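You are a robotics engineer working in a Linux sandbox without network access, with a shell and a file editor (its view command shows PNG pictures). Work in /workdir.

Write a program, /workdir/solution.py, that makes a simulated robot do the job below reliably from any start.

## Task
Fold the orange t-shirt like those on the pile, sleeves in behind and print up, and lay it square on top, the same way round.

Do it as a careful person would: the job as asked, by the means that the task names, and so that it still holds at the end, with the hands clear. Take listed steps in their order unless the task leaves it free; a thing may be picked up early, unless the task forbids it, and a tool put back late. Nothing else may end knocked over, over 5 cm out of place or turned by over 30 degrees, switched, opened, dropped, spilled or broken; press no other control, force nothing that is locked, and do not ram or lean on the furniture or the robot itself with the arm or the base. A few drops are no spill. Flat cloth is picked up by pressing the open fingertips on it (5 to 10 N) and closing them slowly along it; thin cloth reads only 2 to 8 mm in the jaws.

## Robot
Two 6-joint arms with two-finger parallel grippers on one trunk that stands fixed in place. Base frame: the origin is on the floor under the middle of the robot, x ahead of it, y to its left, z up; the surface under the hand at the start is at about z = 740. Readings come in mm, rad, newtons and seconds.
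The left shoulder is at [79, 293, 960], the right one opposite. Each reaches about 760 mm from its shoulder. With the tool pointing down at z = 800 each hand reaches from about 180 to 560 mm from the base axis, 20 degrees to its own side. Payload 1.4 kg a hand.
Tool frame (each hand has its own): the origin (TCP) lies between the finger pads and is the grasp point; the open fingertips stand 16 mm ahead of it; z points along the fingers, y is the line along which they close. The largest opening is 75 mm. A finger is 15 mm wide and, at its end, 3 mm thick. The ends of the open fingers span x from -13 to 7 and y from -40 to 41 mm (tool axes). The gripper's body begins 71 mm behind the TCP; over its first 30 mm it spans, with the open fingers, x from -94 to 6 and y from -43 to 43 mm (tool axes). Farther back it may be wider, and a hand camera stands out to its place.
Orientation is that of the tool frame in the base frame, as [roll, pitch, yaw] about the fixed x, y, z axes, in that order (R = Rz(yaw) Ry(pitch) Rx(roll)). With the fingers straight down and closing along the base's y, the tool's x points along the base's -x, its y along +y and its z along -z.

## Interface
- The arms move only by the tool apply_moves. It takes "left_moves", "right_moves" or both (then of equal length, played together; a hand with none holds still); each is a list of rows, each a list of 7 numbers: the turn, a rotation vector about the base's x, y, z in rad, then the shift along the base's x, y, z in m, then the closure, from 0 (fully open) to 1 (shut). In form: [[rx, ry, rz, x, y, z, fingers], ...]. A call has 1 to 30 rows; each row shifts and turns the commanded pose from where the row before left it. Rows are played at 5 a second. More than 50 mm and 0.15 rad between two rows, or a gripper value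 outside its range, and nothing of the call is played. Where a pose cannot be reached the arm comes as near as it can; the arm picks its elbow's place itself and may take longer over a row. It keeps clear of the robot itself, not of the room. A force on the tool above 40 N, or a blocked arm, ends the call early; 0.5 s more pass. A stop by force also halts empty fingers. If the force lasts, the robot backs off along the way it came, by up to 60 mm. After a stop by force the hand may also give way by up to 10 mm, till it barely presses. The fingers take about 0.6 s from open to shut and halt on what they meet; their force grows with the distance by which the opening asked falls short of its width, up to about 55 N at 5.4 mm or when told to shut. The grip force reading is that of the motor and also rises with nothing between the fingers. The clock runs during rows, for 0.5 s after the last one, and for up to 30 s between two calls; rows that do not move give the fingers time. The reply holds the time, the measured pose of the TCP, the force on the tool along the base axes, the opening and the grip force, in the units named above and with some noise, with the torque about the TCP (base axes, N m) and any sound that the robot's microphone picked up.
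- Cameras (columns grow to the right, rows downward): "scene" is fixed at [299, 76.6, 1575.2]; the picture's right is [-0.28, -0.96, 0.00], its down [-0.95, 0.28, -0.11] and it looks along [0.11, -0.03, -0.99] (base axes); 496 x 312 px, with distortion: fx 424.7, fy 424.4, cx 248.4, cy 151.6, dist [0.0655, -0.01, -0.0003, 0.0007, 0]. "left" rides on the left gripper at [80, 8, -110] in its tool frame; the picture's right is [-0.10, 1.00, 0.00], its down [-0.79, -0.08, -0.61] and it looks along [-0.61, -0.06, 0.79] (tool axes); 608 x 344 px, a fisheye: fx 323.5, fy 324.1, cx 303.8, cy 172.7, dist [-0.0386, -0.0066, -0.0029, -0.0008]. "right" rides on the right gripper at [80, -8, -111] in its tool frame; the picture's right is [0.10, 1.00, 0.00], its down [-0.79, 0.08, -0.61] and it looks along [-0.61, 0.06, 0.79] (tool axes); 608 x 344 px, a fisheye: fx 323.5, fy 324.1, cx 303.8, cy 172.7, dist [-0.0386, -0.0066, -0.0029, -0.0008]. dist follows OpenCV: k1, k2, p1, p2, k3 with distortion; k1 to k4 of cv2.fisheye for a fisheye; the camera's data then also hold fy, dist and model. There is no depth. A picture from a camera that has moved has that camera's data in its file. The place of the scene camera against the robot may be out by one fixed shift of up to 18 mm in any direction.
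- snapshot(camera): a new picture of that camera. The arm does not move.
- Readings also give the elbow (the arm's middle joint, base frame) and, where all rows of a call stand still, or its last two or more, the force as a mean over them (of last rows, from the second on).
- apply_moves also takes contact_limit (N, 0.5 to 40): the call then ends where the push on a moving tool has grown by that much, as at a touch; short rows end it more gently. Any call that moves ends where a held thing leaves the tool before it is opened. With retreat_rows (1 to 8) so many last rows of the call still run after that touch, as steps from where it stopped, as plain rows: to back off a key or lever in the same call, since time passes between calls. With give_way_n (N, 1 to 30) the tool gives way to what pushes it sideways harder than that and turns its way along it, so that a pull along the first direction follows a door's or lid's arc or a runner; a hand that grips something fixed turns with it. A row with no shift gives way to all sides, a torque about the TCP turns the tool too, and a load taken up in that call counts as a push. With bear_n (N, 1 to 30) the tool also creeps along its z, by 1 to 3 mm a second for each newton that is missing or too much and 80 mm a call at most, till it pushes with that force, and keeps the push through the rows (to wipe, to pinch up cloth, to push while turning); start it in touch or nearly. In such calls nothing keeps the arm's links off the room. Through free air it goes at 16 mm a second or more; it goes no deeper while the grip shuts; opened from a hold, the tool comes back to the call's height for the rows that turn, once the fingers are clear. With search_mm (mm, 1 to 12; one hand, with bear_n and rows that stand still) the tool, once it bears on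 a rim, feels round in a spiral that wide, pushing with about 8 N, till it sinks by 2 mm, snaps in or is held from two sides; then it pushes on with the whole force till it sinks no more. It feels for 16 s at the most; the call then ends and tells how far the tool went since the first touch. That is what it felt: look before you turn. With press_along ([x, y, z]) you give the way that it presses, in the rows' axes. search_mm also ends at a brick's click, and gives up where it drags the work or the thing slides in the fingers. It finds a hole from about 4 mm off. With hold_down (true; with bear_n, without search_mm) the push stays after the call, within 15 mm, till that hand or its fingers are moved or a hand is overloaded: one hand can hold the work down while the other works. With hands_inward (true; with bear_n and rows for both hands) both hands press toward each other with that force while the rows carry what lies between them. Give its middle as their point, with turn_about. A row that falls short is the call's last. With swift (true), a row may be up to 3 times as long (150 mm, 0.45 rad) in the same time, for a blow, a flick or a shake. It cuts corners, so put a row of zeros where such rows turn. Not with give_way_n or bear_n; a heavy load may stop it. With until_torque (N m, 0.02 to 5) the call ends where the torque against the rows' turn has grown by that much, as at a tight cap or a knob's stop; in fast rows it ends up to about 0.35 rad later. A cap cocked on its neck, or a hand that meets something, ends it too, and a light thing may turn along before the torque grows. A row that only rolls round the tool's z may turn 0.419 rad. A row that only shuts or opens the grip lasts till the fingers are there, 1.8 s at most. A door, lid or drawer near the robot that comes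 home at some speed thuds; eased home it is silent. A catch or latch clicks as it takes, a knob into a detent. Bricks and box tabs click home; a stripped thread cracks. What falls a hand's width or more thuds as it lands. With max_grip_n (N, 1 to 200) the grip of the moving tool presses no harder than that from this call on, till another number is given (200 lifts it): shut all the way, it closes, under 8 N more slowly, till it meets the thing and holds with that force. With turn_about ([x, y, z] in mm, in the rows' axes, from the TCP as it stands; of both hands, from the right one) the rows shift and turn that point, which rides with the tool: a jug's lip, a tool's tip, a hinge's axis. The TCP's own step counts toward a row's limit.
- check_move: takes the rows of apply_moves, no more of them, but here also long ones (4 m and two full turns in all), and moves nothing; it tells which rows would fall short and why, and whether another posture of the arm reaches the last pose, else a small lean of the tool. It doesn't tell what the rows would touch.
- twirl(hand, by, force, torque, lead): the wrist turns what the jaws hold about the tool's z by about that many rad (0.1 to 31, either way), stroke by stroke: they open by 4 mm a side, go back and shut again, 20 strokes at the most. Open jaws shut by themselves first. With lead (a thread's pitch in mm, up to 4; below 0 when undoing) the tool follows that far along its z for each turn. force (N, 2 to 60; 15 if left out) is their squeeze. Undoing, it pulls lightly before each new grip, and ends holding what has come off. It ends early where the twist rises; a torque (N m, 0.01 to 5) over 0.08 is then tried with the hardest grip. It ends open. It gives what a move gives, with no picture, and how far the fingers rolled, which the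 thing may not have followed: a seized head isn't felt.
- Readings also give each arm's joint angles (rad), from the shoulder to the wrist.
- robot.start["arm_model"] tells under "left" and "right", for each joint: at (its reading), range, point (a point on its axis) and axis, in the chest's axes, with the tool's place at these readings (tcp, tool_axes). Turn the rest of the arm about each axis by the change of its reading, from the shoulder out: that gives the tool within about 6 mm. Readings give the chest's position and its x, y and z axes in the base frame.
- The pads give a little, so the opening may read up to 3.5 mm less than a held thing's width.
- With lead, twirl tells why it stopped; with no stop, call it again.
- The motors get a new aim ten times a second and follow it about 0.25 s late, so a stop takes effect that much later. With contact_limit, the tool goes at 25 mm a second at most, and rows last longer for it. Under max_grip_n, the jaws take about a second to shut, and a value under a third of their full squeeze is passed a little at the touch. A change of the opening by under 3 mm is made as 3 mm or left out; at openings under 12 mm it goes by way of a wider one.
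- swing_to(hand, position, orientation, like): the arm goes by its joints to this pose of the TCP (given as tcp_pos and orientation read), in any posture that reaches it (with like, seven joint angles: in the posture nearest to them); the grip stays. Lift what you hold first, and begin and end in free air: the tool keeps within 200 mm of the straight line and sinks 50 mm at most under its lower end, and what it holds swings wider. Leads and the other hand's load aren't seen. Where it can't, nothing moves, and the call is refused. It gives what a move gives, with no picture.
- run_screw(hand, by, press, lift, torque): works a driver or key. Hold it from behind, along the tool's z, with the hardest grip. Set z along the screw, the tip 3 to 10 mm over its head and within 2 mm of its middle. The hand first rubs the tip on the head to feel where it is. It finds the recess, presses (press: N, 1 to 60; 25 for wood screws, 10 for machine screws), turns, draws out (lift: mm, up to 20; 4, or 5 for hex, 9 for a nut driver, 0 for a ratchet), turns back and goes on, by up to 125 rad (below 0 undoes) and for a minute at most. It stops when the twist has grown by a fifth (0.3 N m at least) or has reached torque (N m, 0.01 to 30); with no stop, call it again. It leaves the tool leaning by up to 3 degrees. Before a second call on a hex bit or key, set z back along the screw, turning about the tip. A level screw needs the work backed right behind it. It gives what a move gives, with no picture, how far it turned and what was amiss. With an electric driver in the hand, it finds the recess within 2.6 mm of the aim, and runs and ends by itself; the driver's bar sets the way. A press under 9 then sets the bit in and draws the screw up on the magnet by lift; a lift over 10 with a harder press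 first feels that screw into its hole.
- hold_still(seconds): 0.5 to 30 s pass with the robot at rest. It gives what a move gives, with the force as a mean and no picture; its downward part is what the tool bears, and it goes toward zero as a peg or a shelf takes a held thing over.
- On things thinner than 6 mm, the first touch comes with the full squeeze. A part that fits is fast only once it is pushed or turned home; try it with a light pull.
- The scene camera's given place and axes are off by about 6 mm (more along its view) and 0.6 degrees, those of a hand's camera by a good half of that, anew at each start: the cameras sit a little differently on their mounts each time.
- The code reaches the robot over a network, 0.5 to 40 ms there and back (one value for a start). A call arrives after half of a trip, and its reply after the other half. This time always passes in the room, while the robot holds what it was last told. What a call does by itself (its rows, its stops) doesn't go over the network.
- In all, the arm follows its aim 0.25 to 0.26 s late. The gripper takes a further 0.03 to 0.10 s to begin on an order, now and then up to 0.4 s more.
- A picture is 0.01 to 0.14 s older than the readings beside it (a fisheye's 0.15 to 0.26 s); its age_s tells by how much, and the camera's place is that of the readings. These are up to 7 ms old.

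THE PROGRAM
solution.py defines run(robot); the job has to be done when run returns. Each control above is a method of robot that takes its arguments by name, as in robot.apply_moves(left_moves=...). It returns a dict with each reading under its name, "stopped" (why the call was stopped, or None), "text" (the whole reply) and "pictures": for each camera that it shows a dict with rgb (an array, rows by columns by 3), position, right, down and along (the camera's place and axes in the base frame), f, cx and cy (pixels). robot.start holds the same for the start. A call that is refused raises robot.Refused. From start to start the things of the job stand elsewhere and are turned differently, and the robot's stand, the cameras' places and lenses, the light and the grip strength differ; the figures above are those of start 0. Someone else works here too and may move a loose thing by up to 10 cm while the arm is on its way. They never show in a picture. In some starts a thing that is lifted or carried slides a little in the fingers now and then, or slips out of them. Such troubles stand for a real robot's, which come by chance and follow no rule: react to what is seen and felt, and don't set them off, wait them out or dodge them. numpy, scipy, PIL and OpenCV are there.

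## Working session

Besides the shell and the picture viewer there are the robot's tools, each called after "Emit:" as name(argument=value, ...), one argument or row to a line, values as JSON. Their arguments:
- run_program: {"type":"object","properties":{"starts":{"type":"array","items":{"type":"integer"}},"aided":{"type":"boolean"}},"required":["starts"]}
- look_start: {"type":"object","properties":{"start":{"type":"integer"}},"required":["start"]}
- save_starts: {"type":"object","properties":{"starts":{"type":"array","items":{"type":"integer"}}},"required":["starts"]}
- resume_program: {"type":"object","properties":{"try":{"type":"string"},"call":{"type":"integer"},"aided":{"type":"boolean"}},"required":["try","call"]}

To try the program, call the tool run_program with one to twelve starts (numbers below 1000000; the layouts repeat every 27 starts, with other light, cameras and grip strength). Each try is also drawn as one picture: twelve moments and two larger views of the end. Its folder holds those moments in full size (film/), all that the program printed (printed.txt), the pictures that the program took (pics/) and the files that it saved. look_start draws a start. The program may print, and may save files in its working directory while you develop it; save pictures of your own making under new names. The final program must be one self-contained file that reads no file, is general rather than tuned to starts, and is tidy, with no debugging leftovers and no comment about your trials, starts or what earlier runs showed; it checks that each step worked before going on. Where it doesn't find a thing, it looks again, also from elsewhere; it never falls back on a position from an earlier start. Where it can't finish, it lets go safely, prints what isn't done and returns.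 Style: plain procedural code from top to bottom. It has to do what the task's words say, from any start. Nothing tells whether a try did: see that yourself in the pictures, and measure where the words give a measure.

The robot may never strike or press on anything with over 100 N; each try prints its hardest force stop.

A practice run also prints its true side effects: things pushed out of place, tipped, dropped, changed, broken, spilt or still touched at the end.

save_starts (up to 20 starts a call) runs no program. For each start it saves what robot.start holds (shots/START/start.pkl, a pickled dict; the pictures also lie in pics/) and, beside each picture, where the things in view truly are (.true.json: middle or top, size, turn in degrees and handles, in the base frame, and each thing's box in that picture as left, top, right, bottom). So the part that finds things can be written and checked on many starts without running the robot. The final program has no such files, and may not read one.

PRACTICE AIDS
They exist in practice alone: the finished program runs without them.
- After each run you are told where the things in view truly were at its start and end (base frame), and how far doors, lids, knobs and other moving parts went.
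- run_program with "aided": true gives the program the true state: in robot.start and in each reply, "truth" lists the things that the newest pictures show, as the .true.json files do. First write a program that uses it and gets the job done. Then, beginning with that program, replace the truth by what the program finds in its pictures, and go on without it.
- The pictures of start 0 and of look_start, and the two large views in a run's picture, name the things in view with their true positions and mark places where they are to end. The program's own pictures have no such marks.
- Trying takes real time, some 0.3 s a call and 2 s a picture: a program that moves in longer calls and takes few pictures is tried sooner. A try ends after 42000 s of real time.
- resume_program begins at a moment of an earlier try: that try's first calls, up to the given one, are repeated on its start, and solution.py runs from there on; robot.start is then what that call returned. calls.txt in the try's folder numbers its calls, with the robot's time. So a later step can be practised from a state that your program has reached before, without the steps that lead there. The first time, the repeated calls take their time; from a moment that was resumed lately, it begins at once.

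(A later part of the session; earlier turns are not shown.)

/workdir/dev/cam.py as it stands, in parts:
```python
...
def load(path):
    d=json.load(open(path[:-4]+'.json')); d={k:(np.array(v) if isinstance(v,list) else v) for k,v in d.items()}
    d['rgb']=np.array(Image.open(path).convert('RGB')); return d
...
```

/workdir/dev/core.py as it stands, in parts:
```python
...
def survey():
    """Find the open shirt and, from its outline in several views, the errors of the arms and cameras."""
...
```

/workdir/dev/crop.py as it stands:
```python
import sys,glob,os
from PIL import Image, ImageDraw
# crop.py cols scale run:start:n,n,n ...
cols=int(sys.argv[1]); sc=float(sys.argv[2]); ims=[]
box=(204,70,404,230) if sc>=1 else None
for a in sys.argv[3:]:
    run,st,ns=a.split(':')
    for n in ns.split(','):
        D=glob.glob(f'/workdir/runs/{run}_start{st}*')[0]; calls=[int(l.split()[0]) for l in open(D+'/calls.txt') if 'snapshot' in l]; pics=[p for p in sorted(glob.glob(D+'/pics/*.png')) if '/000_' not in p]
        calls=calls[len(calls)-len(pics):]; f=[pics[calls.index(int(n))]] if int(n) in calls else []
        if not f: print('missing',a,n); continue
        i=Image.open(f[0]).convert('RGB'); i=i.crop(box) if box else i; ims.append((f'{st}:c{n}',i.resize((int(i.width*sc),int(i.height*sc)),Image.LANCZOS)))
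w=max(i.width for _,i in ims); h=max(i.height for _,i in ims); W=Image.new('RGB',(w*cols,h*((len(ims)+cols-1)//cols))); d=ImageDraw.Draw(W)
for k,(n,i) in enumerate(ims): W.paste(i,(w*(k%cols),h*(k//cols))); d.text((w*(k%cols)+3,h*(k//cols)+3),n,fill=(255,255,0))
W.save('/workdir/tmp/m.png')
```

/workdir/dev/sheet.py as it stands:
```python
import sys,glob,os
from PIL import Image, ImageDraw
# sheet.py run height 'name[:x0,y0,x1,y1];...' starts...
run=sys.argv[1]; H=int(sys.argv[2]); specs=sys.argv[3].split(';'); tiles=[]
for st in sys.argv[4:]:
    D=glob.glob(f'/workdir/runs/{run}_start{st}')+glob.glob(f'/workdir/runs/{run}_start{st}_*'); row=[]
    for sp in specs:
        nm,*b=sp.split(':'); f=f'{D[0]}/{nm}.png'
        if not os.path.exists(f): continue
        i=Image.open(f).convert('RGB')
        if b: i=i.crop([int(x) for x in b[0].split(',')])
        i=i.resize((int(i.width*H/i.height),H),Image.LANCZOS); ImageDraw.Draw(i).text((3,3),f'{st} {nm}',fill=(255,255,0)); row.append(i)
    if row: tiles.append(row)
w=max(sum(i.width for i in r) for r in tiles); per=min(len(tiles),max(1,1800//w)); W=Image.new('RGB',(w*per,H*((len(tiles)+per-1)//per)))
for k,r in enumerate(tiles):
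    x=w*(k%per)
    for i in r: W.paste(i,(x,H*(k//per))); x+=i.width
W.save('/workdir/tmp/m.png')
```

View /workdir/start0/pics/000_scene.png

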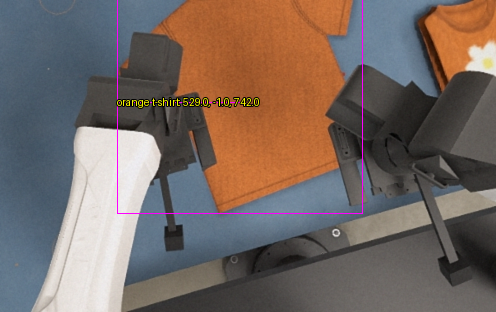

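```bash
cd /workdir; ls runs | tail -14; ls runs/009_start12; cat runs/009_start12/log.txt | cut -c1-220
```

```text
008_start8
008_start9
009_start0
009_start1
009_start10
009_start11
009_start12
009_start13
009_start3
009_start4
009_start6
009_start7
009_start8
009_start9
calls.txt
film
film.png
final.png
half.pkl
log.txt
packet.png
pics
printed.txt
sides.pkl
solution.py
step1.png
step2.png
strip.png
survey.pkl
 c3 park t=2/8 |l [275 441 932] e=[-5  1  2] re=1 tilt=1 op=75.1 |r [ 276 -438  930] e=[-4  2  0] re=0 tilt=0 op=75.1
coarse [279.7  95.7 -12.1] 0.9596083
 c5 survey t=5/15 |l [382 288 899] e=[ 0  0 -1] re=1 tilt=1 op=75.1 |r [ 297 -126  901] e=[ 3 -3  1] re=1 tilt=0 op=75.1
 c9 survey t=9/26 |l [548 224 893] e=[5 1 3] re=1 tilt=5 op=75.1 |r [ 467 -126  894] e=[1 3 4] re=1 tilt=1 op=75.1
 c13 survey t=13/38 |l [631 300 818] e=[ 0 -6  3] re=2 tilt=25 op=75.1 |r [ 513 -242  816] e=[-1 -1  1] re=1 tilt=1 op=75.1
 c17 survey t=17/49 |l [368 273 803] e=[ -1   2 -12] re=1 tilt=1 op=75.1 |r [ 291 -102  809] e=[ 1 -2 -6] re=1 tilt=0 op=75.1
survey [273.9  89.6 -11.8] 0.9973863042341872 {'scene': array([ 3.5,  3.2, -6.1, -0.1,  0.1, -0.3]), 'left': array([-1.4,  0.3, -0.3, -0.3, -0.2,  0. , -1.1,  0. ,  0.6, -0.1,  0.2,  1.3, 10.4,  6.1,  0.5]), 'right': arr
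 c21 park t=24/68 |l [279 438 930] e=[-1 -2  0] re=1 tilt=1 op=75.1 |r [ 279 -437  931] e=[-1  3  1] re=1 tilt=0 op=75.1
 c22 look_at t=25/71 |r [ 392 -431  961] e=[-2 -1  0] re=0 tilt=0 op=75.1
 c25 park t=27/77 |r [ 284 -442  928] e=[ 4 -2 -2] re=2 tilt=1 op=75.1
KEEP survey call 25
FOLD -1 {'H': 45, 'step': 46}
 c26 scoop t=30/81 |r [ 540 -218  832] e=[-1  1  7] re=1 tilt=8 op=44.9
 c27 scoop t=30/83 |r [ 540 -219  790] e=[-1  1  0] re=0 tilt=6 op=44.9
 c28 scoop t=31/84 |r [ 545 -219  777] e=[5 1 3] re=1 tilt=6 op=44.9
   offset right 2.2991329263961666
 c30 scoop t=32/87 |r [ 540 -222  751] e=[ 0  0 -1] re=0 tilt=6 op=44.9
 c31 scoop t=34/106 |r [ 539 -223  744] e=[ 0  0 -8] re=0 tilt=6 op=44.9
   at touch right -0.6736051892873416
 c33 scoop t=35/156 |r [ 544 -207  743] e=[ 0 -5 -1] re=1 tilt=6 op=2.0
   held right 15.254603608338597
 c35 fold_sleeve t=36/180 |r [ 537 -205  747] e=[ -6   2 -22] re=1 tilt=5 op=2.0
 c36 fold_sleeve t=39/271 |r [594  37 784] e=[-1  1  6] re=0 tilt=51 op=2.0
 c37 fold_sleeve t=40/304 |r [608  66 774] e=[ 9  5 19] re=2 tilt=62 op=2.0
 c39 fold_sleeve t=42/356 |r [606  72 758] e=[ -4 -38   3] re=11 tilt=56 op=19.7
   !! right hand OOR: row 2 (row 2: the arm is stretched; short by 4.0 mm and 0.052 rad)
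 c40 fold_sleeve t=44/404 |r [597 101 791] e=[-13  -9 -34] re=5 tilt=47 op=29.6
 c41 park t=48/413 |r [ 286 -433  946] e=[ 6  7 16] re=3 tilt=3 op=74.8
{'name': 'orange t-shirt', 'centre': [505.0, 71.0, 745.0], 'corners': [[262.0, 3.0, 749.0], [663.0, -89.0, 746.0], [662.0, 258.0, 741.0], [306.0, 247.0, 742.0]], 'top_z': 767.0, 'own_corners': [[270.0, 9.0, 754.0], [306.
FOLD 1 {'H': 65, 'step': 46}
 c43 scoop t=51/422 |l [643 272 835] e=[ 1  6 10] re=1 tilt=28 op=44.9
 c44 scoop t=52/424 |l [638 266 787] e=[-3  0 -3] re=1 tilt=25 op=44.9
 c45 scoop t=52/426 |l [645 264 776] e=[ 3 -2  2] re=0 tilt=26 op=44.9
   offset left -9.636262651141667
 c47 scoop t=53/430 |l [642 254 756] e=[ 3 -2  4] re=1 tilt=26 op=44.9
 c48 scoop t=55/467 |l [642 254 743] e=[  0   0 -13] re=0 tilt=26 op=44.9
   at touch left 1.0415527128479223
 c50 scoop t=56/542 |l [649 236 743] e=[11  3  0] re=2 tilt=28 op=1.7
   held left 17.49993009489574
 c52 fold_sleeve t=57/582 |l [644 237 745] e=[ -5   1 -24] re=1 tilt=27 op=1.7
 c53 fold_sleeve t=60/723 |l [595  12 805] e=[-8 -8 12] re=2 tilt=32 op=1.7
 c54 fold_sleeve t=61/771 |l [600  -1 761] e=[1 3 0] re=0 tilt=34 op=1.7
 c56 fold_sleeve t=62/846 |l [588 -51 759] e=[-1  1 -2] re=0 tilt=39 op=29.6
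 c57 fold_sleeve t=64/882 |l [584 -52 808] e=[ -5   1 -23] re=2 tilt=37 op=29.6
 c58 park t=67/891 |l [282 435 944] e=[ 2 -5 14] re=2 tilt=2 op=75.1
{'name': 'orange t-shirt', 'centre': [501.0, 46.0, 747.0], 'corners': [[262.0, 6.0, 749.0], [662.0, -90.0, 745.0], [703.0, 97.0, 749.0], [295.0, 181.0, 754.0]], 'top_z': 769.0, 'own_corners': [[270.0, 11.0, 754.0], [293.
 c60 look_at t=72/904 |l [492  95 922] e=[2 7 4] re=1 tilt=7 op=75.1
 c63 park t=77/919 |l [281 441 923] e=[ 1  1 -7] re=1 tilt=0 op=75.1
KEEP sides call 64
FOLD half
profile [95.6 96.3 96.9 96.3 98.4 99.1] [-90.2 -82.8 -84.6 -85.7 -91.5 -99.7] width [185.8 179.1 181.5 182.  189.9 198.7]
corner left 2.7576229837061152 95.63399022652546
corner right 3.8410862081394708 -90.21136368615747
 c65 scoop t=80/926 |l [300 179 830] e=[2 0 5] re=1 tilt=17 op=44.9 |r [255  -1 826] e=[-7 -4  1] re=1 tilt=17 op=44.9
 c66 scoop t=81/929 |l [299 177 790] e=[ 1 -2  0] re=0 tilt=17 op=44.9 |r [267   9 795] e=[4 7 5] re=1 tilt=18 op=44.9
 c67 scoop t=82/931 |l [297 178 774] e=[-1 -1  0] re=0 tilt=17 op=44.9 |r [263   1 773] e=[ 0 -2 -1] re=0 tilt=17 op=44.9
   offset left 0
   offset right 0
 c70 scoop t=82/950 |l [299 179 752] e=[0 0 0] re=0 tilt=17 op=44.9 |r [264   3 752] e=[1 0 0] re=0 tilt=17 op=44.9
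 c71 scoop t=84/999 |l [298 178 745] e=[ 0  0 -7] re=0 tilt=17 op=44.9 |r [265   4 749] e=[ 1  1 -3] re=0 tilt=17 op=44.9
   at touch left -5.0869106753444795
   at touch right -4.802372679728995
 c74 scoop t=86/1054 |l [304 160 743] e=[-6  0 -2] re=2 tilt=19 op=2.6 |r [284  22 749] e=[1 7 0] re=2 tilt=19 op=3.5
   held left 20.191592052300088
   held right 29.62139381368136
 c77 fold_half t=87/1088 |l [303 162 757] e=[ -1   2 -12] re=1 tilt=18 op=2.6 |r [276  12 755] e=[ -7 -10 -20] re=3 tilt=16 op=3.5
 c78 fold_half t=90/1253 |l [444 132 879] e=[ 3 -1  5] re=3 tilt=18 op=2.6 |r [421 -15 886] e=[ 6 -2  6] re=2 tilt=19 op=3.5
 c81 fold_half t=92/1339 |l [603  98 829] e=[-3  0 -2] re=1 tilt=30 op=2.3 |r [574 -46 841] e=[-3  1  4] re=1 tilt=23 op=3.5
 c82 fold_half t=94/1394 |l [633  93 772] e=[1 0 1] re=0 tilt=34 op=2.3 |r [602 -51 777] e=[0 1 0] re=0 tilt=26 op=3.5
 c85 fold_half t=96/1469 |l [683  83 778] e=[ 6 -1  8] re=1 tilt=46 op=30.4 |r [649 -60 778] e=[3 1 1] re=1 tilt=35 op=30.4
 c86 fold_half t=97/1494 |l [659  87 816] e=[ -7   1 -24] re=3 tilt=42 op=30.4 |r [636 -60 835] e=[  0  -1 -12] re=1 tilt=34 op=30.4
 c87 park t=100/1506 |l [289 441 944] e=[ 9  1 14] re=2 tilt=1 op=74.8 |r [ 283 -443  937] e=[ 3 -3  7] re=0 tilt=0 op=75.1
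 c88 look_at t=104/1512 |l [509  93 919] e=[-4  3  4] re=1 tilt=13 op=74.8
 c91 park t=109/1525 |l [281 438 927] e=[ 1 -2 -3] re=1 tilt=0 op=74.8
{'name': 'orange t-shirt', 'centre': [547.0, 46.0, 752.0], 'corners': [[442.0, -25.0, 771.0], [637.0, -64.0, 767.0], [679.0, 97.0, 750.0], [469.0, 151.0, 753.0]], 'top_z': 776.0, 'own_corners': [[631.0, -47.0, 767.0], [6
packet 21.738407707113478 234.58939413953624 [[104.91450820525635, 108.13713158258979, 114.28060177130976], [-103.93153574641795, -104.13684885809454, -99.7594897757348]] width [208.8 212.3 214. ]
KEEP half call 92
FOLD carry
 c93 scoop t=113/1533 |r [446  57 830] e=[-4  1  5] re=1 tilt=26 op=56.0
 c94 scoop t=114/1535 |r [449  59 789] e=[-1  3 -1] re=0 tilt=25 op=56.0
 c95 scoop t=115/1537 |r [452  58 778] e=[2 2 4] re=0 tilt=25 op=56.0
   offset right None
 c97 scoop t=116/1546 |r [451  57 758] e=[1 1 6] re=0 tilt=25 op=56.0
 c98 scoop t=117/1587 |r [451  57 757] e=[0 0 0] re=0 tilt=25 op=56.0
   at touch right None
 c100 scoop t=119/1642 |r [478  55 749] e=[ 1  2 -8] re=1 tilt=26 op=3.5
   held right 25.495434194118456
 c102 carry t=120/1670 |r [475  47 753] e=[ -4  -8 -26] re=2 tilt=25 op=3.5
 c103 carry t=123/1756 |r [432 -60 983] e=[ 2  0 -2] re=1 tilt=9 op=3.5
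 c104 carry t=127/1847 |l [398 253 859] e=[-2  3 -1] re=1 tilt=49 op=74.8
 c108 carry t=134/2020 |r [ 550 -346 1018] e=[-44  39   9] re=8 tilt=20 op=3.2
 c109 carry t=135/2050 |r [ 591 -385 1016] e=[-4  0  7] re=2 tilt=26 op=3.2
 c112 carry t=136/2090 |r [ 554 -378  923] e=[ 7  2 11] re=3 tilt=10 op=3.2
 c114 carry t=139/2154 |r [ 406 -366  797] e=[  4  -1 -10] re=1 tilt=1 op=3.2
 c117 carry t=141/2197 |r [ 354 -358  884] e=[-8  2 -3] re=2 tilt=3 op=44.7
 c118 park t=145/2205 |l [282 435 929] e=[ 2 -5 -1] re=1 tilt=1 op=74.8
 c119 look_at t=148/2210 |r [ 446 -373  972] e=[-1 -5  6] re=1 tilt=7 op=72.8
{'name': 'orange t-shirt', 'centre': [498.0, -370.0, 802.0], 'corners': [[406.0, -282.0, 799.0], [426.0, -452.0, 793.0], [600.0, -419.0, 804.0], [611.0, -320.0, 808.0]], 'top_z': 839.0, 'own_corners': [[551.0, -325.0, 79
```

View /workdir/runs/009_start12/film.png

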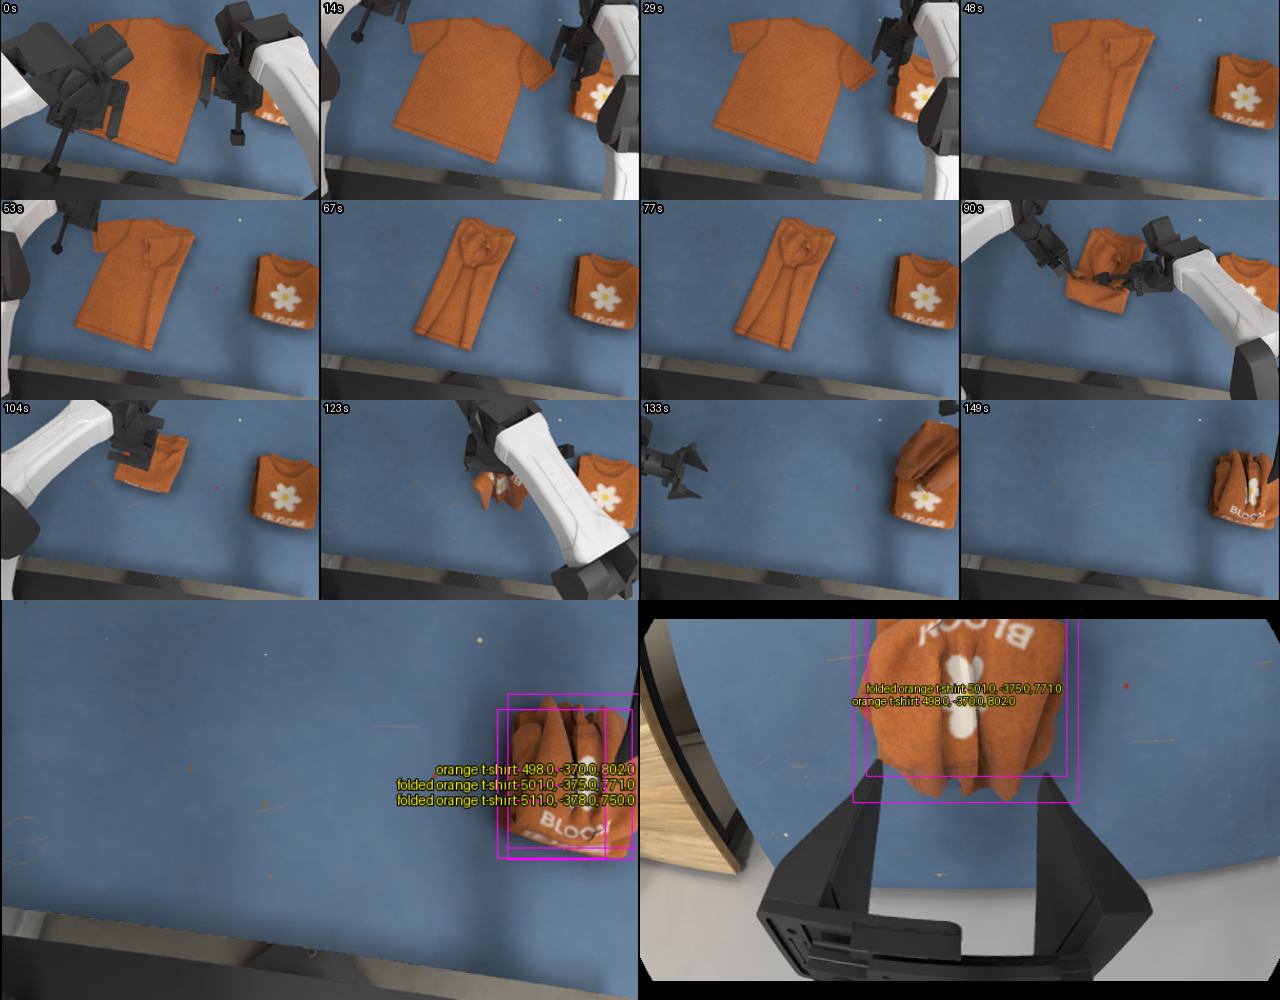

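```bash
cd /workdir; which gcc cc clang tcc g++ 2>/dev/null; for s in 0 1 3 4 6 7 8 9 10 11 12 13; do echo "== $s"; awk '/FOLD half/{f=1} f{print}' runs/009_start$s/log.txt | grep -v offset | sed -n '2,4p;9,15p' | cut -c1-170; done; python3 - <<'E'
import pickle,glob,numpy as np
for s in (0,1,3,4,6,7,8,9,10,11,12,13):
    d=pickle.load(open(f'/workdir/runs/009_start{s}/survey.pkl','rb')); print(s,np.round(d['frame']),np.round(d['pile']))
E
```

```text
== 0
profile [64.3 64.4 66.2 73.3 81.7 87.9] [-86.6 -89.8 -89.7 -94.1 -96.    nan] width [150.9 154.2 155.9 167.4 177.7   nan]
corner left 7.8602387050647575 64.30894676868664
corner right 5.744715986452282 -86.600387503315
 c71 scoop t=87/1109 |l [307  39 753] e=[ 0  0 -1] re=0 tilt=17 op=44.5 |r [ 317 -103  743] e=[  1   0 -10] re=0 tilt=17 op=45.5
   at touch left -11.59334930633321
   at touch right -3.5811025921810185
 c74 scoop t=88/1207 |l [315  28 750] e=[-8  3 -3] re=1 tilt=17 op=0.0 |r [326 -84 741] e=[-5  2 -2] re=2 tilt=19 op=4.2
   held left 16.010938915796153
   held right 23.357622718055797
 c77 fold_half t=89/1243 |l [314  31 761] e=[ -1   3 -15] re=1 tilt=16 op=0.0 |r [321 -88 752] e=[ -5  -4 -15] re=2 tilt=18 op=4.2
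== 1
profile [98.1 88.7 90.  88.2 87.2 83.9] [-106.4 -104.6 -106.  -105.5    nan    nan] width [204.5 193.3 196.  193.8   nan   nan]
corner left -1.5279175425216875 98.14563576105337
corner right 0.07681270033780942 -106.35400813421944
 c71 scoop t=83/1098 |l [231  77 751] e=[-1  0 -2] re=1 tilt=17 op=45.4 |r [ 234 -118  748] e=[ 0  0 -4] re=0 tilt=17 op=45.1
   at touch left -8.800955938427968
   at touch right -8.376548397876102
 c74 scoop t=85/1193 |l [242  63 748] e=[-4  1 -3] re=1 tilt=18 op=0.0 |r [ 246 -101  747] e=[-3  2 -2] re=1 tilt=19 op=4.2
   held left 20.489253953062917
   held right 23.005602664414177
 c77 fold_half t=85/1231 |l [241  68 762] e=[ -1   4 -12] re=1 tilt=17 op=0.0 |r [ 243 -104  762] e=[ -3  -4 -10] re=1 tilt=17 op=4.2
== 3
profile [82.4 80.7 87.7 92.5 95.6 99.9] [-101.7  -98.7  -95.6  -84.   -86.8  -92.2] width [184.  179.3 183.4 176.5 182.4 192.1]
corner left 3.911976543665771 82.36281579083955
corner right 7.53327336125876 -101.651480551955
 c71 scoop t=84/1039 |l [260  68 753] e=[-1  0  0] re=0 tilt=17 op=45.0 |r [ 239 -108  749] e=[ 0  0 -2] re=0 tilt=17 op=45.4
   at touch left -9.107698731314631
   at touch right -1.4610743530836174
 c74 scoop t=86/1100 |l [259  67 748] e=[-14  16  -5] re=3 tilt=16 op=0.0 |r [252 -92 748] e=[-4  3 -1] re=2 tilt=19 op=3.2
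   held left 2.03222177515746
   held right 22.170586257325212
 c77 fold_half t=87/1130 |l [265  56 764] e=[  6 -11 -10] re=2 tilt=17 op=0.0 |r [247 -98 764] e=[ -5  -6 -11] re=2 tilt=17 op=3.2
== 4
profile [90.9 92.1 94.1 96.7 96.7 96.6] [-68.1 -66.  -67.8 -70.5 -72.2 -79.4] width [159.  158.1 161.9 167.1 168.8 176. ]
corner left 5.404148662806696 90.90466010216863
corner right 6.34375450326546 -68.08609554292987
 c71 scoop t=86/1066 |l [219 152 746] e=[ 0 -6 -6] re=2 tilt=22 op=45.0 |r [215  13 745] e=[ 0  7 -8] re=2 tilt=21 op=44.6
   at touch left 8.67800612472246
   at touch right -6.474228813915951
 c74 scoop t=88/1159 |l [225 136 747] e=[-8  0  1] re=2 tilt=23 op=3.8 |r [224  29 745] e=[-6  1  1] re=2 tilt=23 op=2.9
   held left 22.122372517129566
   held right 24.834010839524534
 c77 fold_half t=88/1218 |l [226 141 761] e=[  0   5 -12] re=2 tilt=21 op=3.7 |r [223  20 752] e=[ -2  -9 -20] re=3 tilt=21 op=2.9
== 6
profile [93.  91.2 87.8 87.3 77.7 73.9] [ -75.6  -80.5  -90.4 -100.1 -107.7 -125. ] width [168.5 171.7 178.3 187.4 185.4 198.9]
corner left 6.815690565203156 92.98998649883887
corner right 6.499417034183281 -75.55423269148929
 c71 scoop t=85/1095 |l [245 101 754] e=[0 0 0] re=0 tilt=17 op=44.9 |r [270 -59 746] e=[ 1  1 -6] re=0 tilt=17 op=45.1
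   at touch left -4.431869038141677
   at touch right -8.898336688661285
 c74 scoop t=87/1182 |l [260  85 753] e=[-2 -3  0] re=2 tilt=19 op=1.9 |r [276 -46 743] e=[-7 -4 -3] re=1 tilt=17 op=0.0
   held left 21.28639046704535
   held right 16.82683780768277
 c77 fold_half t=88/1226 |l [256  92 767] e=[ -4   7 -13] re=2 tilt=17 op=1.9 |r [274 -47 758] e=[ -1  -1 -11] re=0 tilt=17 op=0.0
== 7
profile [77.8 80.9 85.4 91.5 94.5 96.9] [ -78.1  -77.3  -87.   -93.2 -103.4 -116.1] width [155.8 158.1 172.4 184.8 197.9 213. ]
corner left 7.262686285033892 77.75047907651613
corner right 7.6301262708239905 -78.06703289169698
 c71 scoop t=85/1013 |l [311 116 749] e=[ 0  0 -3] re=0 tilt=17 op=45.1 |r [294 -31 748] e=[ 1  1 -4] re=0 tilt=17 op=45.4
   at touch left 1.0915376048600933
   at touch right -10.844849872239578
 c74 scoop t=87/1072 |l [322  98 748] e=[-2 -1 -1] re=2 tilt=19 op=1.8 |r [290 -34 742] e=[-21 -16  -5] re=5 tilt=15 op=0.0
   held left 21.97535728198677
   held right -3.4862818277189156
 c77 fold_half t=88/1105 |l [319 102 757] e=[ -4   4 -17] re=2 tilt=18 op=1.6 |r [299 -26 754] e=[  9   8 -14] re=2 tilt=16 op=0.0
== 8
profile [107.5  97.5  88.6  82.3  75.   72.8] [ -93.6  -94.   -98.9 -103.8 -109.  -116.3] width [201.  191.5 187.5 186.1 184.1 189.1]
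corner left 27.1929134617642 107.46194717148367
corner right 15.572499136289181 -93.57039345020004
 c71 scoop t=83/1046 |l [260 182 751] e=[ 0  0 -2] re=0 tilt=17 op=44.9 |r [218  -1 748] e=[ 2  6 -3] re=2 tilt=21 op=44.9
   at touch left -3.3898885832924273
   at touch right -0.6506527610221227
 c74 scoop t=85/1128 |l [265 162 750] e=[-8 -2 -1] re=2 tilt=19 op=4.7 |r [231  16 749] e=[-4  4  1] re=2 tilt=23 op=4.7
   held left 21.662110437680102
   held right 27.04025546537587
 c77 fold_half t=86/1174 |l [262 165 766] e=[-3  3 -9] re=1 tilt=18 op=4.7 |r [228   6 755] e=[ -4 -10 -20] re=3 tilt=21 op=4.7
== 9
profile [61.5 66.6 73.4 75.2 82.1  nan] [-109.1 -101.2 -109.7 -111.5 -114.6 -124.5] width [170.6 167.8 183.1 186.7 196.6   nan]
corner left 3.747028950556196 61.52921373999134
corner right 0.11599030844693106 -109.09632292255627
 c71 scoop t=86/1006 |l [249  -5 746] e=[ 1 -2 -6] re=0 tilt=18 op=44.9 |r [ 291 -162  742] e=[  0   0 -10] re=0 tilt=17 op=44.5
   at touch left 2.147953368981641
   at touch right -10.586559431938495
 c74 scoop t=88/1070 |l [269 -24 746] e=[ 1 -8  0] re=2 tilt=20 op=3.1 |r [ 293 -144  739] e=[-7 -1 -3] re=1 tilt=18 op=0.0
   held left 30.32654705206528
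   held right 19.574074347875765
 c77 fold_half t=89/1112 |l [260 -12 753] e=[ -9  12 -19] re=4 tilt=17 op=3.1 |r [ 290 -145  755] e=[ -4  -1 -10] re=1 tilt=18 op=0.0
== 10
profile [66.  71.2 70.7 69.7 71.5 74.2] [-111.3  -99.4 -112.8 -118.3 -129.2 -125.7] width [177.3 170.7 183.5 188.  200.6 199.9]
corner left 3.5807037678551286 65.98659186943702
corner right -0.24944899736635714 -111.30491342501537
 c71 scoop t=88/1145 |l [270   8 749] e=[ 0  0 -4] re=0 tilt=17 op=44.5 |r [ 313 -155  744] e=[-1  1 -8] re=0 tilt=17 op=44.7
   at touch left -0.8378003699119176
   at touch right -19.08233367485336
 c74 scoop t=89/1236 |l [288 -10 749] e=[ 0 -8  0] re=2 tilt=19 op=6.2 |r [ 314 -150  740] e=[-10 -14  -5] re=2 tilt=16 op=0.0
   held left 27.746125839857516
   held right 6.565034628906397
 c77 fold_half t=90/1270 |l [282  -1 756] e=[ -6   9 -19] re=3 tilt=17 op=6.2 |r [ 314 -143  753] e=[  1   7 -12] re=1 tilt=16 op=0.0
== 11
profile [84.1 85.8 87.3 91.6 95.2 99.5] [ -89.6  -92.2  -94.1  -94.5  -97.8 -103.7] width [173.7 178.  181.4 186.2 193.  203.2]
corner left 6.693241150623835 84.09640501374719
corner right 8.042573907845561 -89.57080818537227
 c71 scoop t=88/1097 |l [246 249 753] e=[ 0 -1  0] re=0 tilt=17 op=44.8 |r [216  90 746] e=[ 1  7 -6] re=2 tilt=21 op=44.8
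   at touch left -7.358157734988705
   at touch right -1.690254625914948
 c74 scoop t=90/1205 |l [251 229 751] e=[-8 -2 -2] re=2 tilt=19 op=2.4 |r [230 107 747] e=[-4  4  1] re=2 tilt=23 op=4.0
   held left 21.828832841302898
   held right 26.24563060510385
 c77 fold_half t=90/1247 |l [250 229 768] e=[-1 -1 -8] re=0 tilt=19 op=2.4 |r [227  97 751] e=[ -3 -10 -22] re=3 tilt=20 op=4.0
== 12
profile [95.6 96.3 96.9 96.3 98.4 99.1] [-90.2 -82.8 -84.6 -85.7 -91.5 -99.7] width [185.8 179.1 181.5 182.  189.9 198.7]
corner left 2.7576229837061152 95.63399022652546
corner right 3.8410862081394708 -90.21136368615747
 c71 scoop t=84/999 |l [298 178 745] e=[ 0  0 -7] re=0 tilt=17 op=44.9 |r [265   4 749] e=[ 1  1 -3] re=0 tilt=17 op=44.9
   at touch left -5.0869106753444795
   at touch right -4.802372679728995
 c74 scoop t=86/1054 |l [304 160 743] e=[-6  0 -2] re=2 tilt=19 op=2.6 |r [284  22 749] e=[1 7 0] re=2 tilt=19 op=3.5
   held left 20.191592052300088
   held right 29.62139381368136
 c77 fold_half t=87/1088 |l [303 162 757] e=[ -1   2 -12] re=1 tilt=18 op=2.6 |r [276  12 755] e=[ -7 -10 -20] re=3 tilt=16 op=3.5
== 13
profile [ 67.8  71.7  82.6  90.6  99.9 112.1] [-94.9 -95.2 -95.5 -94.7 -94.3 -96.4] width [162.7 166.9 178.1 185.3 194.2 208.5]
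corner left 4.740296479455278 67.83251317046447
corner right 2.6524775571203376 -94.91590081468857
 c67 scoop t=84/987 |l [207 -79 824] e=[ 6 39 50] re=4 tilt=18 op=45.0 |r [ 236 -270  792] e=[ 0  1 18] re=0 tilt=17 op=45.0
   !! left hand OOR: row 1 (row 1: joint 6 at its end (1 is at the shoulder); short by 30.0 mm and 0.035 rad)
 c70 scoop t=84/992 |l [208 -84 817] e=[ 7 35 65] re=4 tilt=18 op=45.0 |r [ 237 -270  778] e=[ 0  1 26] re=0 tilt=17 op=45.0
   !! left hand OOR: row 1 (row 1: joint 6 at its end (1 is at the shoulder); short by 19.0 mm and 0.017 rad)
 c71 scoop t=86/1016 |l [212 -89 803] e=[  3  -6 -14] re=1 tilt=19 op=45.0 |r [ 237 -271  760] e=[  0  -1 -19] re=0 tilt=17 op=45.0
   at touch left -36.72902971528842
   at touch right 0.6746224228781855
0 [300. -22.   5.] [ 338. -438.    0.]
1 [230. -16.   1.] [ 338. -402.    7.]
3 [242.  -9.  -8.] [ 336. -431.  -12.]
4 [207.  71.  -2.] [ 228. -260.  -24.]
6 [250.  10.   8.] [ 298. -523.   32.]
7 [293.  43.  -7.] [ 308. -377.  -11.]
8 [213.  85.  -9.] [ 247. -478.   21.]
9 [257. -62.  17.] [ 324. -448.   17.]
10 [280. -53.  16.] [ 337. -432.   -8.]
11 [220. 171. -10.] [ 350. -329.  -14.]
12 [274.  90. -12.] [ 387. -363.   -6.]
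13 [ 209. -183.   14.] [ 269. -525.    8.]
```

```bash
cd /workdir/dev; python3 crop.py 6 1.5 009:0:68,72,75 009:1:68,72,75 009:3:68,72,75 009:6:69,73,76 009:7:69,73,76 009:9:69,73,76 009:12:68,72,75 009:12:69,73,76
```

```text
(no output)
```

View /workdir/tmp/m.png

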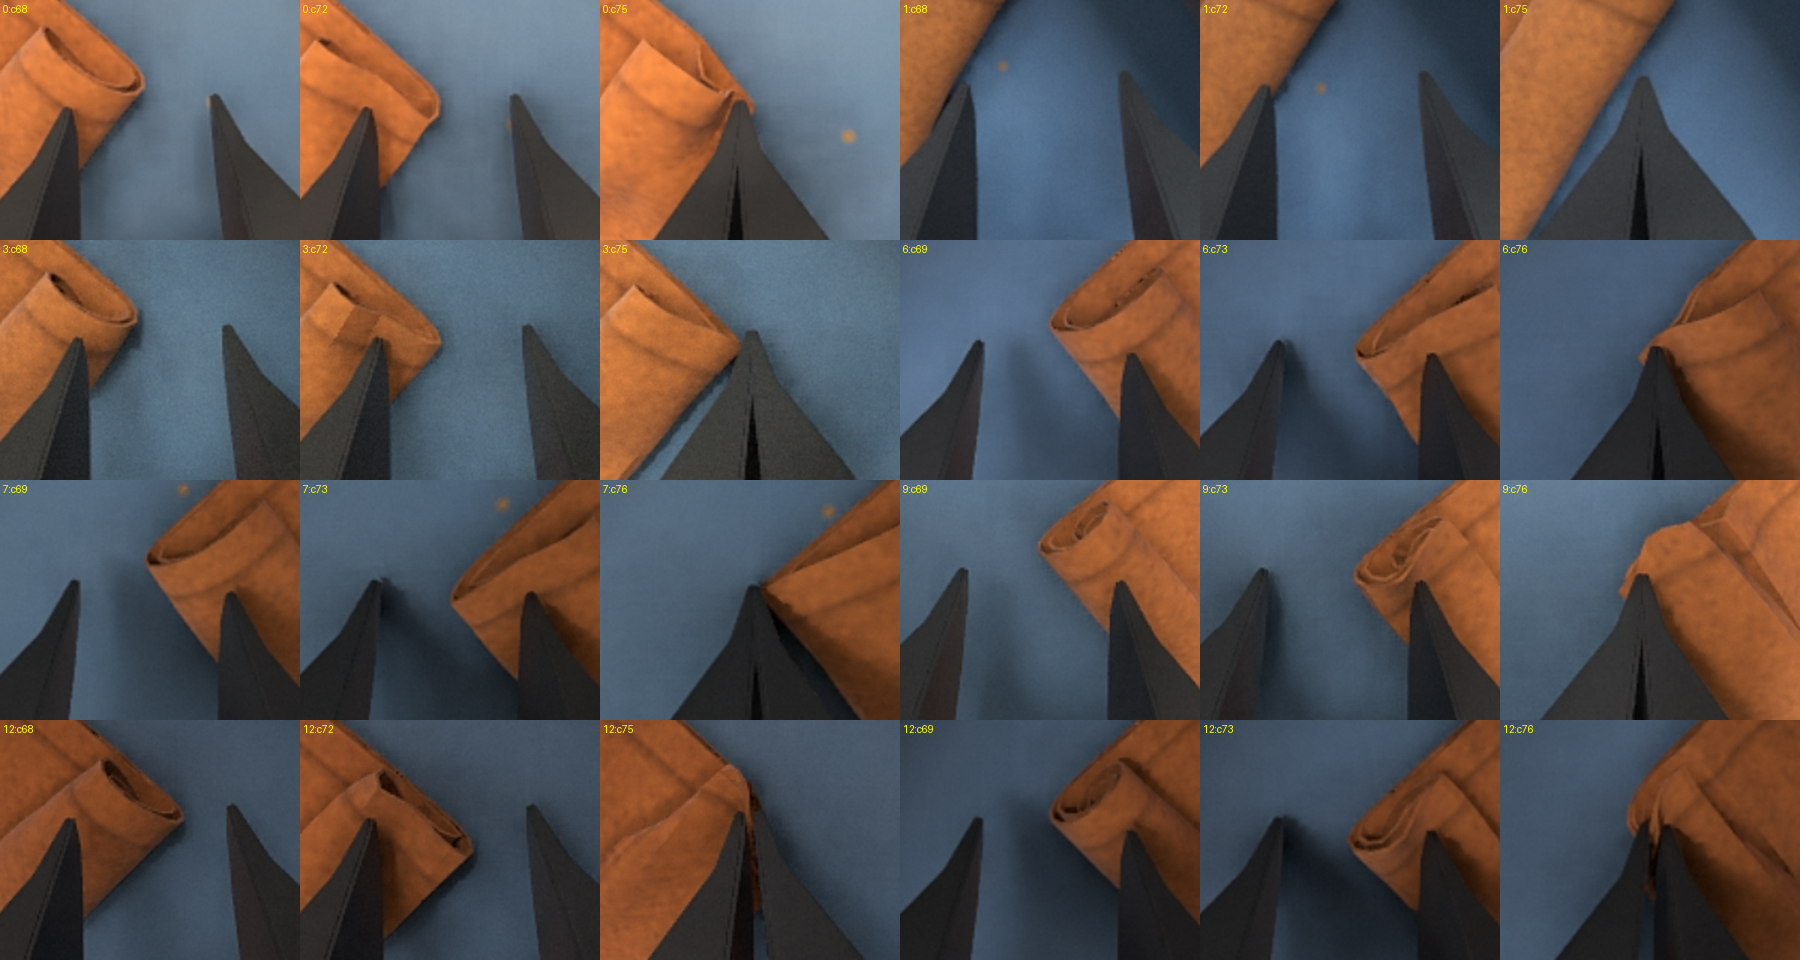

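```bash
cd /workdir; for s in 12 8 4 11; do grep -h "^{'name'" runs/009_start$s/log.txt | sed -n 3p; grep -h "^packet" runs/009_start$s/log.txt; done; cd dev; python3 sheet.py 009 420 'packet' 12 8 4 11 && cp ../tmp/m.png ../tmp/m1.png; python3 crop.py 3 0.99 009:12:84,90,105,110,113,115; cat ../runs/009_start12/calls.txt | sed -n '100,122p' | cut -c1-100
```

```text
{'name': 'orange t-shirt', 'centre': [547.0, 46.0, 752.0], 'corners': [[442.0, -25.0, 771.0], [637.0, -64.0, 767.0], [679.0, 97.0, 750.0], [469.0, 151.0, 753.0]], 'top_z': 776.0, 'own_corners': [[631.0, -47.0, 767.0], [659.0, 75.0, 755.0], [568.0, 15.0, 763.0], [576.0, 63.0, 759.0]], 'lies_open': 0.28, 'neck': [651.0, 27.0, 742.0]}
packet 21.738407707113478 234.58939413953624 [[104.91450820525635, 108.13713158258979, 114.28060177130976], [-103.93153574641795, -104.13684885809454, -99.7594897757348]] width [208.8 212.3 214. ]
{'name': 'orange t-shirt', 'centre': [547.0, 15.0, 754.0], 'corners': [[440.0, -56.0, 753.0], [643.0, -85.0, 754.0], [669.0, 75.0, 745.0], [474.0, 129.0, 757.0]], 'top_z': 781.0, 'own_corners': [[637.0, -68.0, 760.0], [655.0, 61.0, 766.0], [562.0, -26.0, 762.0], [557.0, -14.0, 759.0]], 'lies_open': 0.27, 'neck': [655.0, -5.0, 742.0]}
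packet 26.179001281741378 238.10096915816445 [[107.30260560366288, 102.09833870618999, 93.45920323956287], [-103.02411856619912, -106.64848185855391, -103.9609858907068]] width [210.3 208.7 197.4]
{'name': 'orange t-shirt', 'centre': [547.0, 75.0, 754.0], 'corners': [[453.0, -3.0, 755.0], [668.0, -5.0, 749.0], [675.0, 147.0, 754.0], [458.0, 160.0, 763.0]], 'top_z': 782.0, 'own_corners': [[657.0, 15.0, 757.0], [662.0, 143.0, 760.0], [558.0, 13.0, 759.0], [583.0, 81.0, 757.0]], 'lies_open': 0.25, 'neck': [641.0, 88.0, 742.0]}
packet nan 246.82403283650407 [[85.1175531744144, 87.64228608814196, 87.41757442723832], [-95.69151598524019, -98.14730157235604, -93.70663747704427]] width [180.8 185.8 181.1]
{'name': 'orange t-shirt', 'centre': [552.0, 114.0, 752.0], 'corners': [[444.0, 36.0, 746.0], [650.0, 2.0, 755.0], [683.0, 192.0, 748.0], [475.0, 221.0, 754.0]], 'top_z': 774.0, 'own_corners': [[647.0, 20.0, 751.0], [666.0, 161.0, 753.0], [567.0, 81.0, 765.0], [579.0, 131.0, 757.0]], 'lies_open': 0.29, 'neck': [652.0, 100.0, 742.0]}
packet nan 231.3178238081813 [[92.73769789783663, 103.48682099217237, 106.87523952147666], [-107.05051033921605, -112.34437892796976, -108.39348622675817]] width [199.8 215.8 215.3]
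100 119.2 s apply_moves
101 119.2 s snapshot
102 119.9 s apply_moves
103 122.7 s apply_moves
104 126.6 s apply_moves
105 126.6 s snapshot
106 126.7 s snapshot
107 126.7 s snapshot
108 133.5 s apply_moves
109 134.6 s apply_moves
110 134.6 s snapshot
111 134.6 s snapshot
112 136.2 s apply_moves
113 136.2 s snapshot
114 138.7 s apply_moves
115 138.7 s snapshot
116 138.8 s snapshot
117 141.1 s apply_moves
118 145.2 s apply_moves
119 148.4 s apply_moves
120 149.4 s hold_still
121 149.4 s snapshot
```

View /workdir/tmp/m1.png

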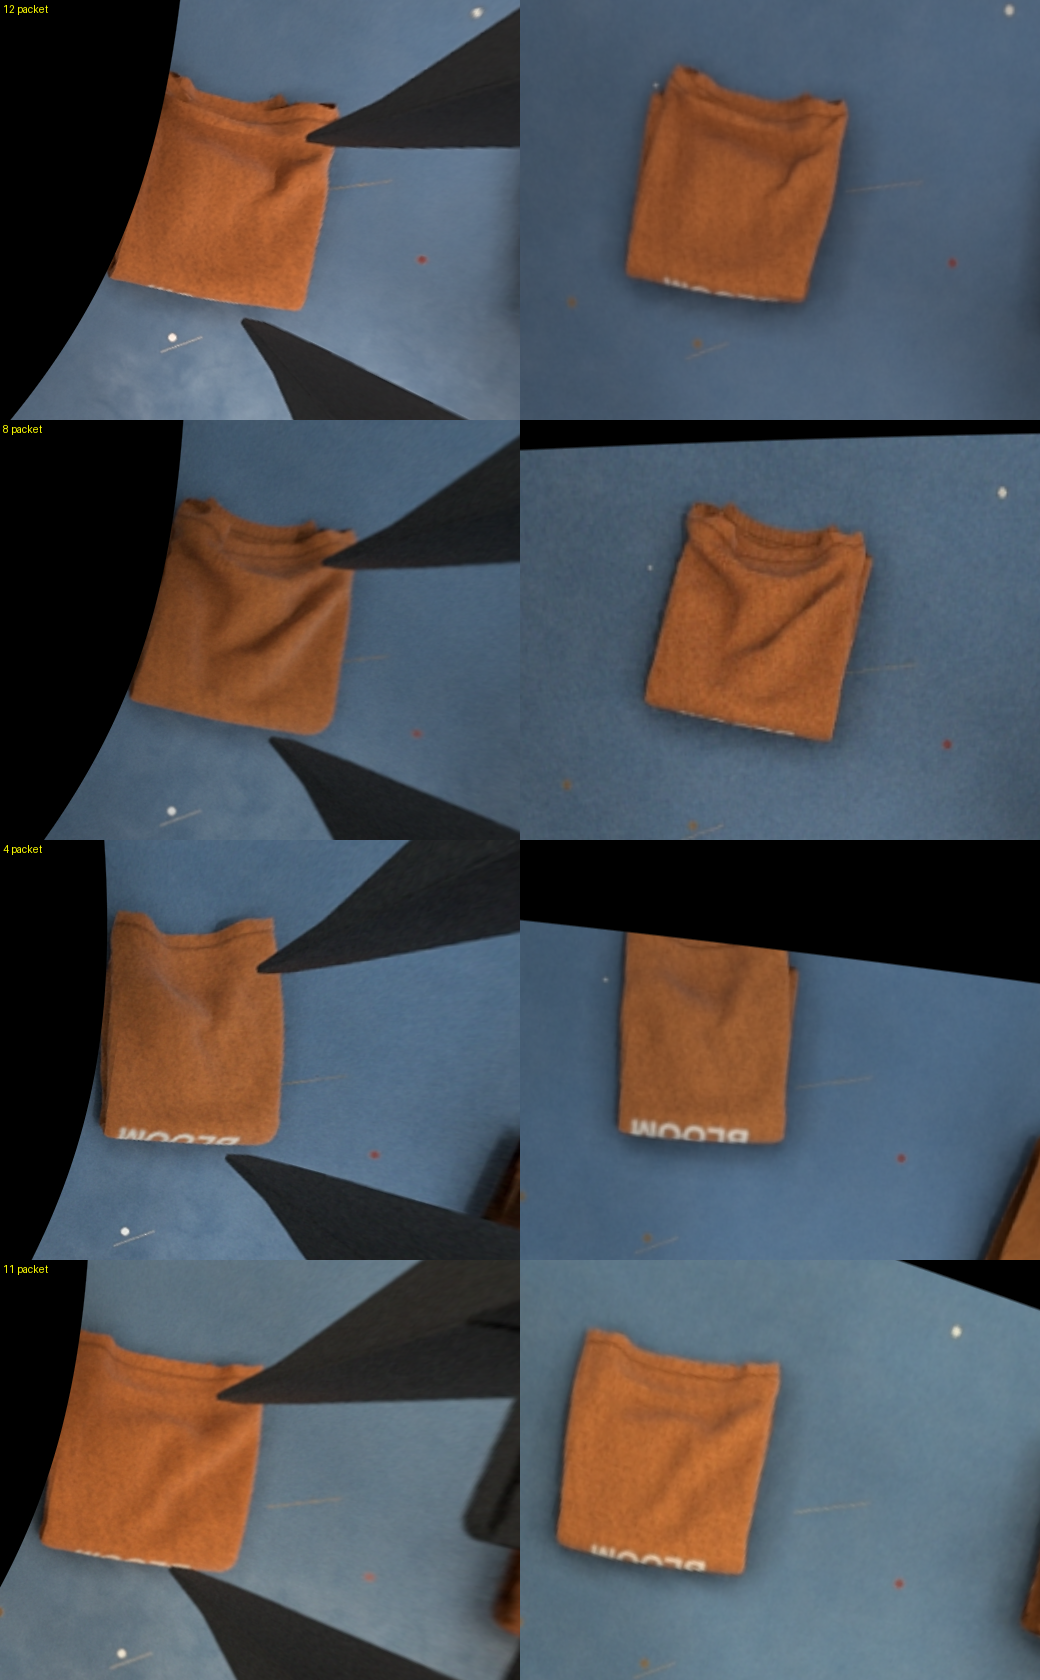

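View /workdir/tmp/m.png

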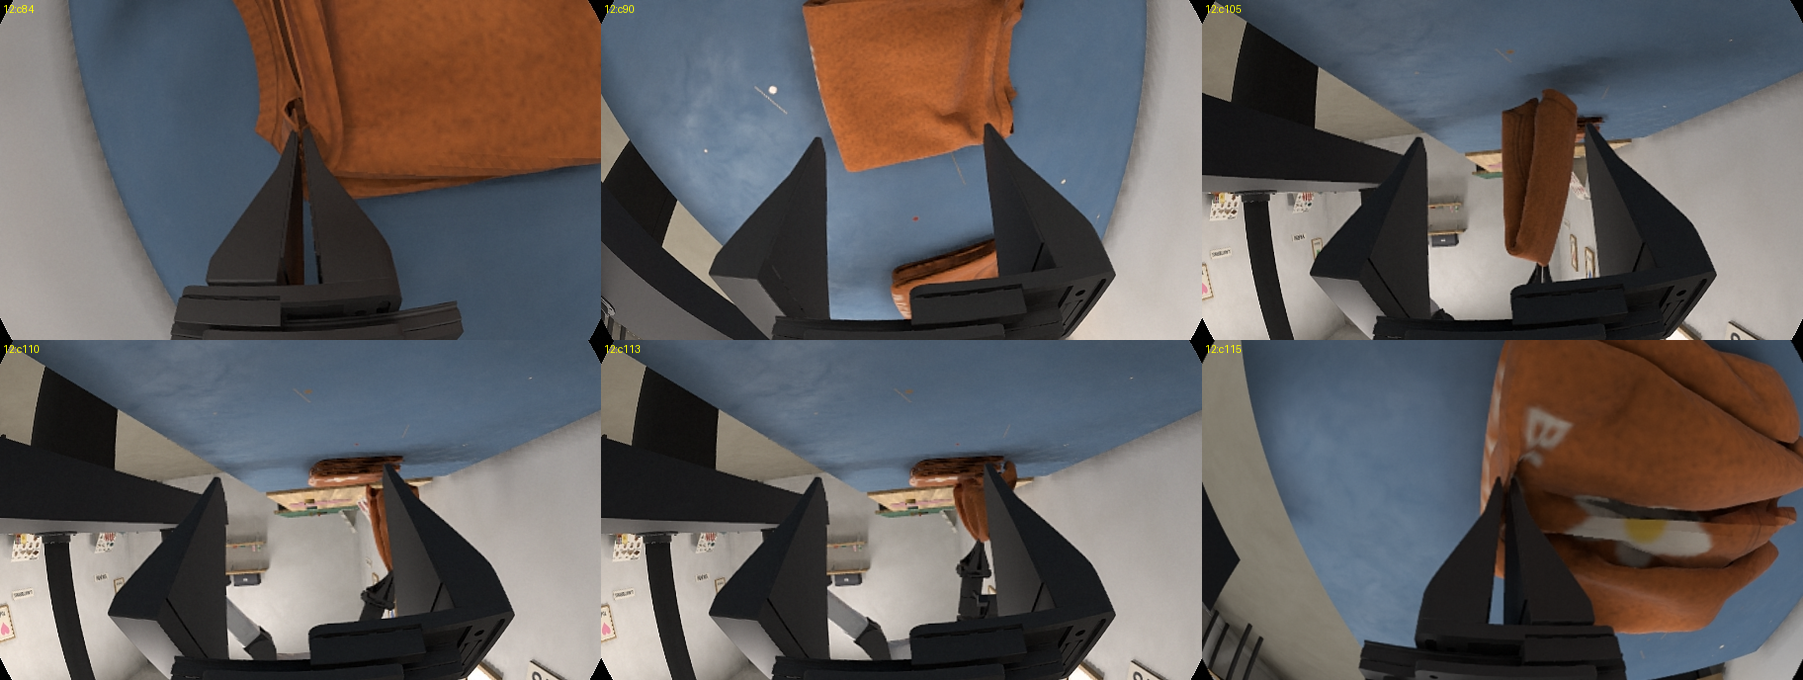

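```bash
cd /workdir/dev; cat > zoom.py <<'E'
import sys,glob
from PIL import Image, ImageDraw
# zoom.py cols scale run:start:call[@x0,y0,x1,y1][r] ...
cols=int(sys.argv[1]); sc=float(sys.argv[2]); ims=[]
for a in sys.argv[3:]:
    run,st,ns=a.split(':'); rot=ns.endswith('r'); ns=ns.rstrip('r'); ns,*b=ns.split('@')
    D=(glob.glob(f'/workdir/runs/{run}_start{st}')+glob.glob(f'/workdir/runs/{run}_start{st}_*'))[0]
    calls=[int(l.split()[0]) for l in open(D+'/calls.txt') if 'snapshot' in l]; pics=[p for p in sorted(glob.glob(D+'/pics/*.png')) if '/000_' not in p]
    calls=calls[len(calls)-len(pics):]
    for n in ns.split(','):
        if int(n) not in calls: print('missing',a,n); continue
        i=Image.open(pics[calls.index(int(n))]).convert('RGB')
        if b: i=i.crop([int(x) for x in b[0].split(',')])
        if rot: i=i.rotate(180)
        ims.append((f'{st}:c{n}',i.resize((int(i.width*sc),int(i.height*sc)),Image.LANCZOS)))
w=max(i.width for _,i in ims); h=max(i.height for _,i in ims); W=Image.new('RGB',(w*cols,h*((len(ims)+cols-1)//cols))); d=ImageDraw.Draw(W)
for k,(n,i) in enumerate(ims): W.paste(i,(w*(k%cols),h*(k//cols))); d.text((w*(k%cols)+3,h*(k//cols)+3),n,fill=(255,255,0))
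W.save('/workdir/tmp/m.png')
E
python3 zoom.py 4 2 009:12:105,110,113,116@230,80,450,290r 009:8:105,110,113,116@230,80,450,290r 009:12:106,111@194,0,414,210 009:12:107@150,20,370,230 009:8:106@194,0,414,210
```

```text
missing 009:8:105,110,113,116@230,80,450,290r 113
missing 009:8:105,110,113,116@230,80,450,290r 116
```

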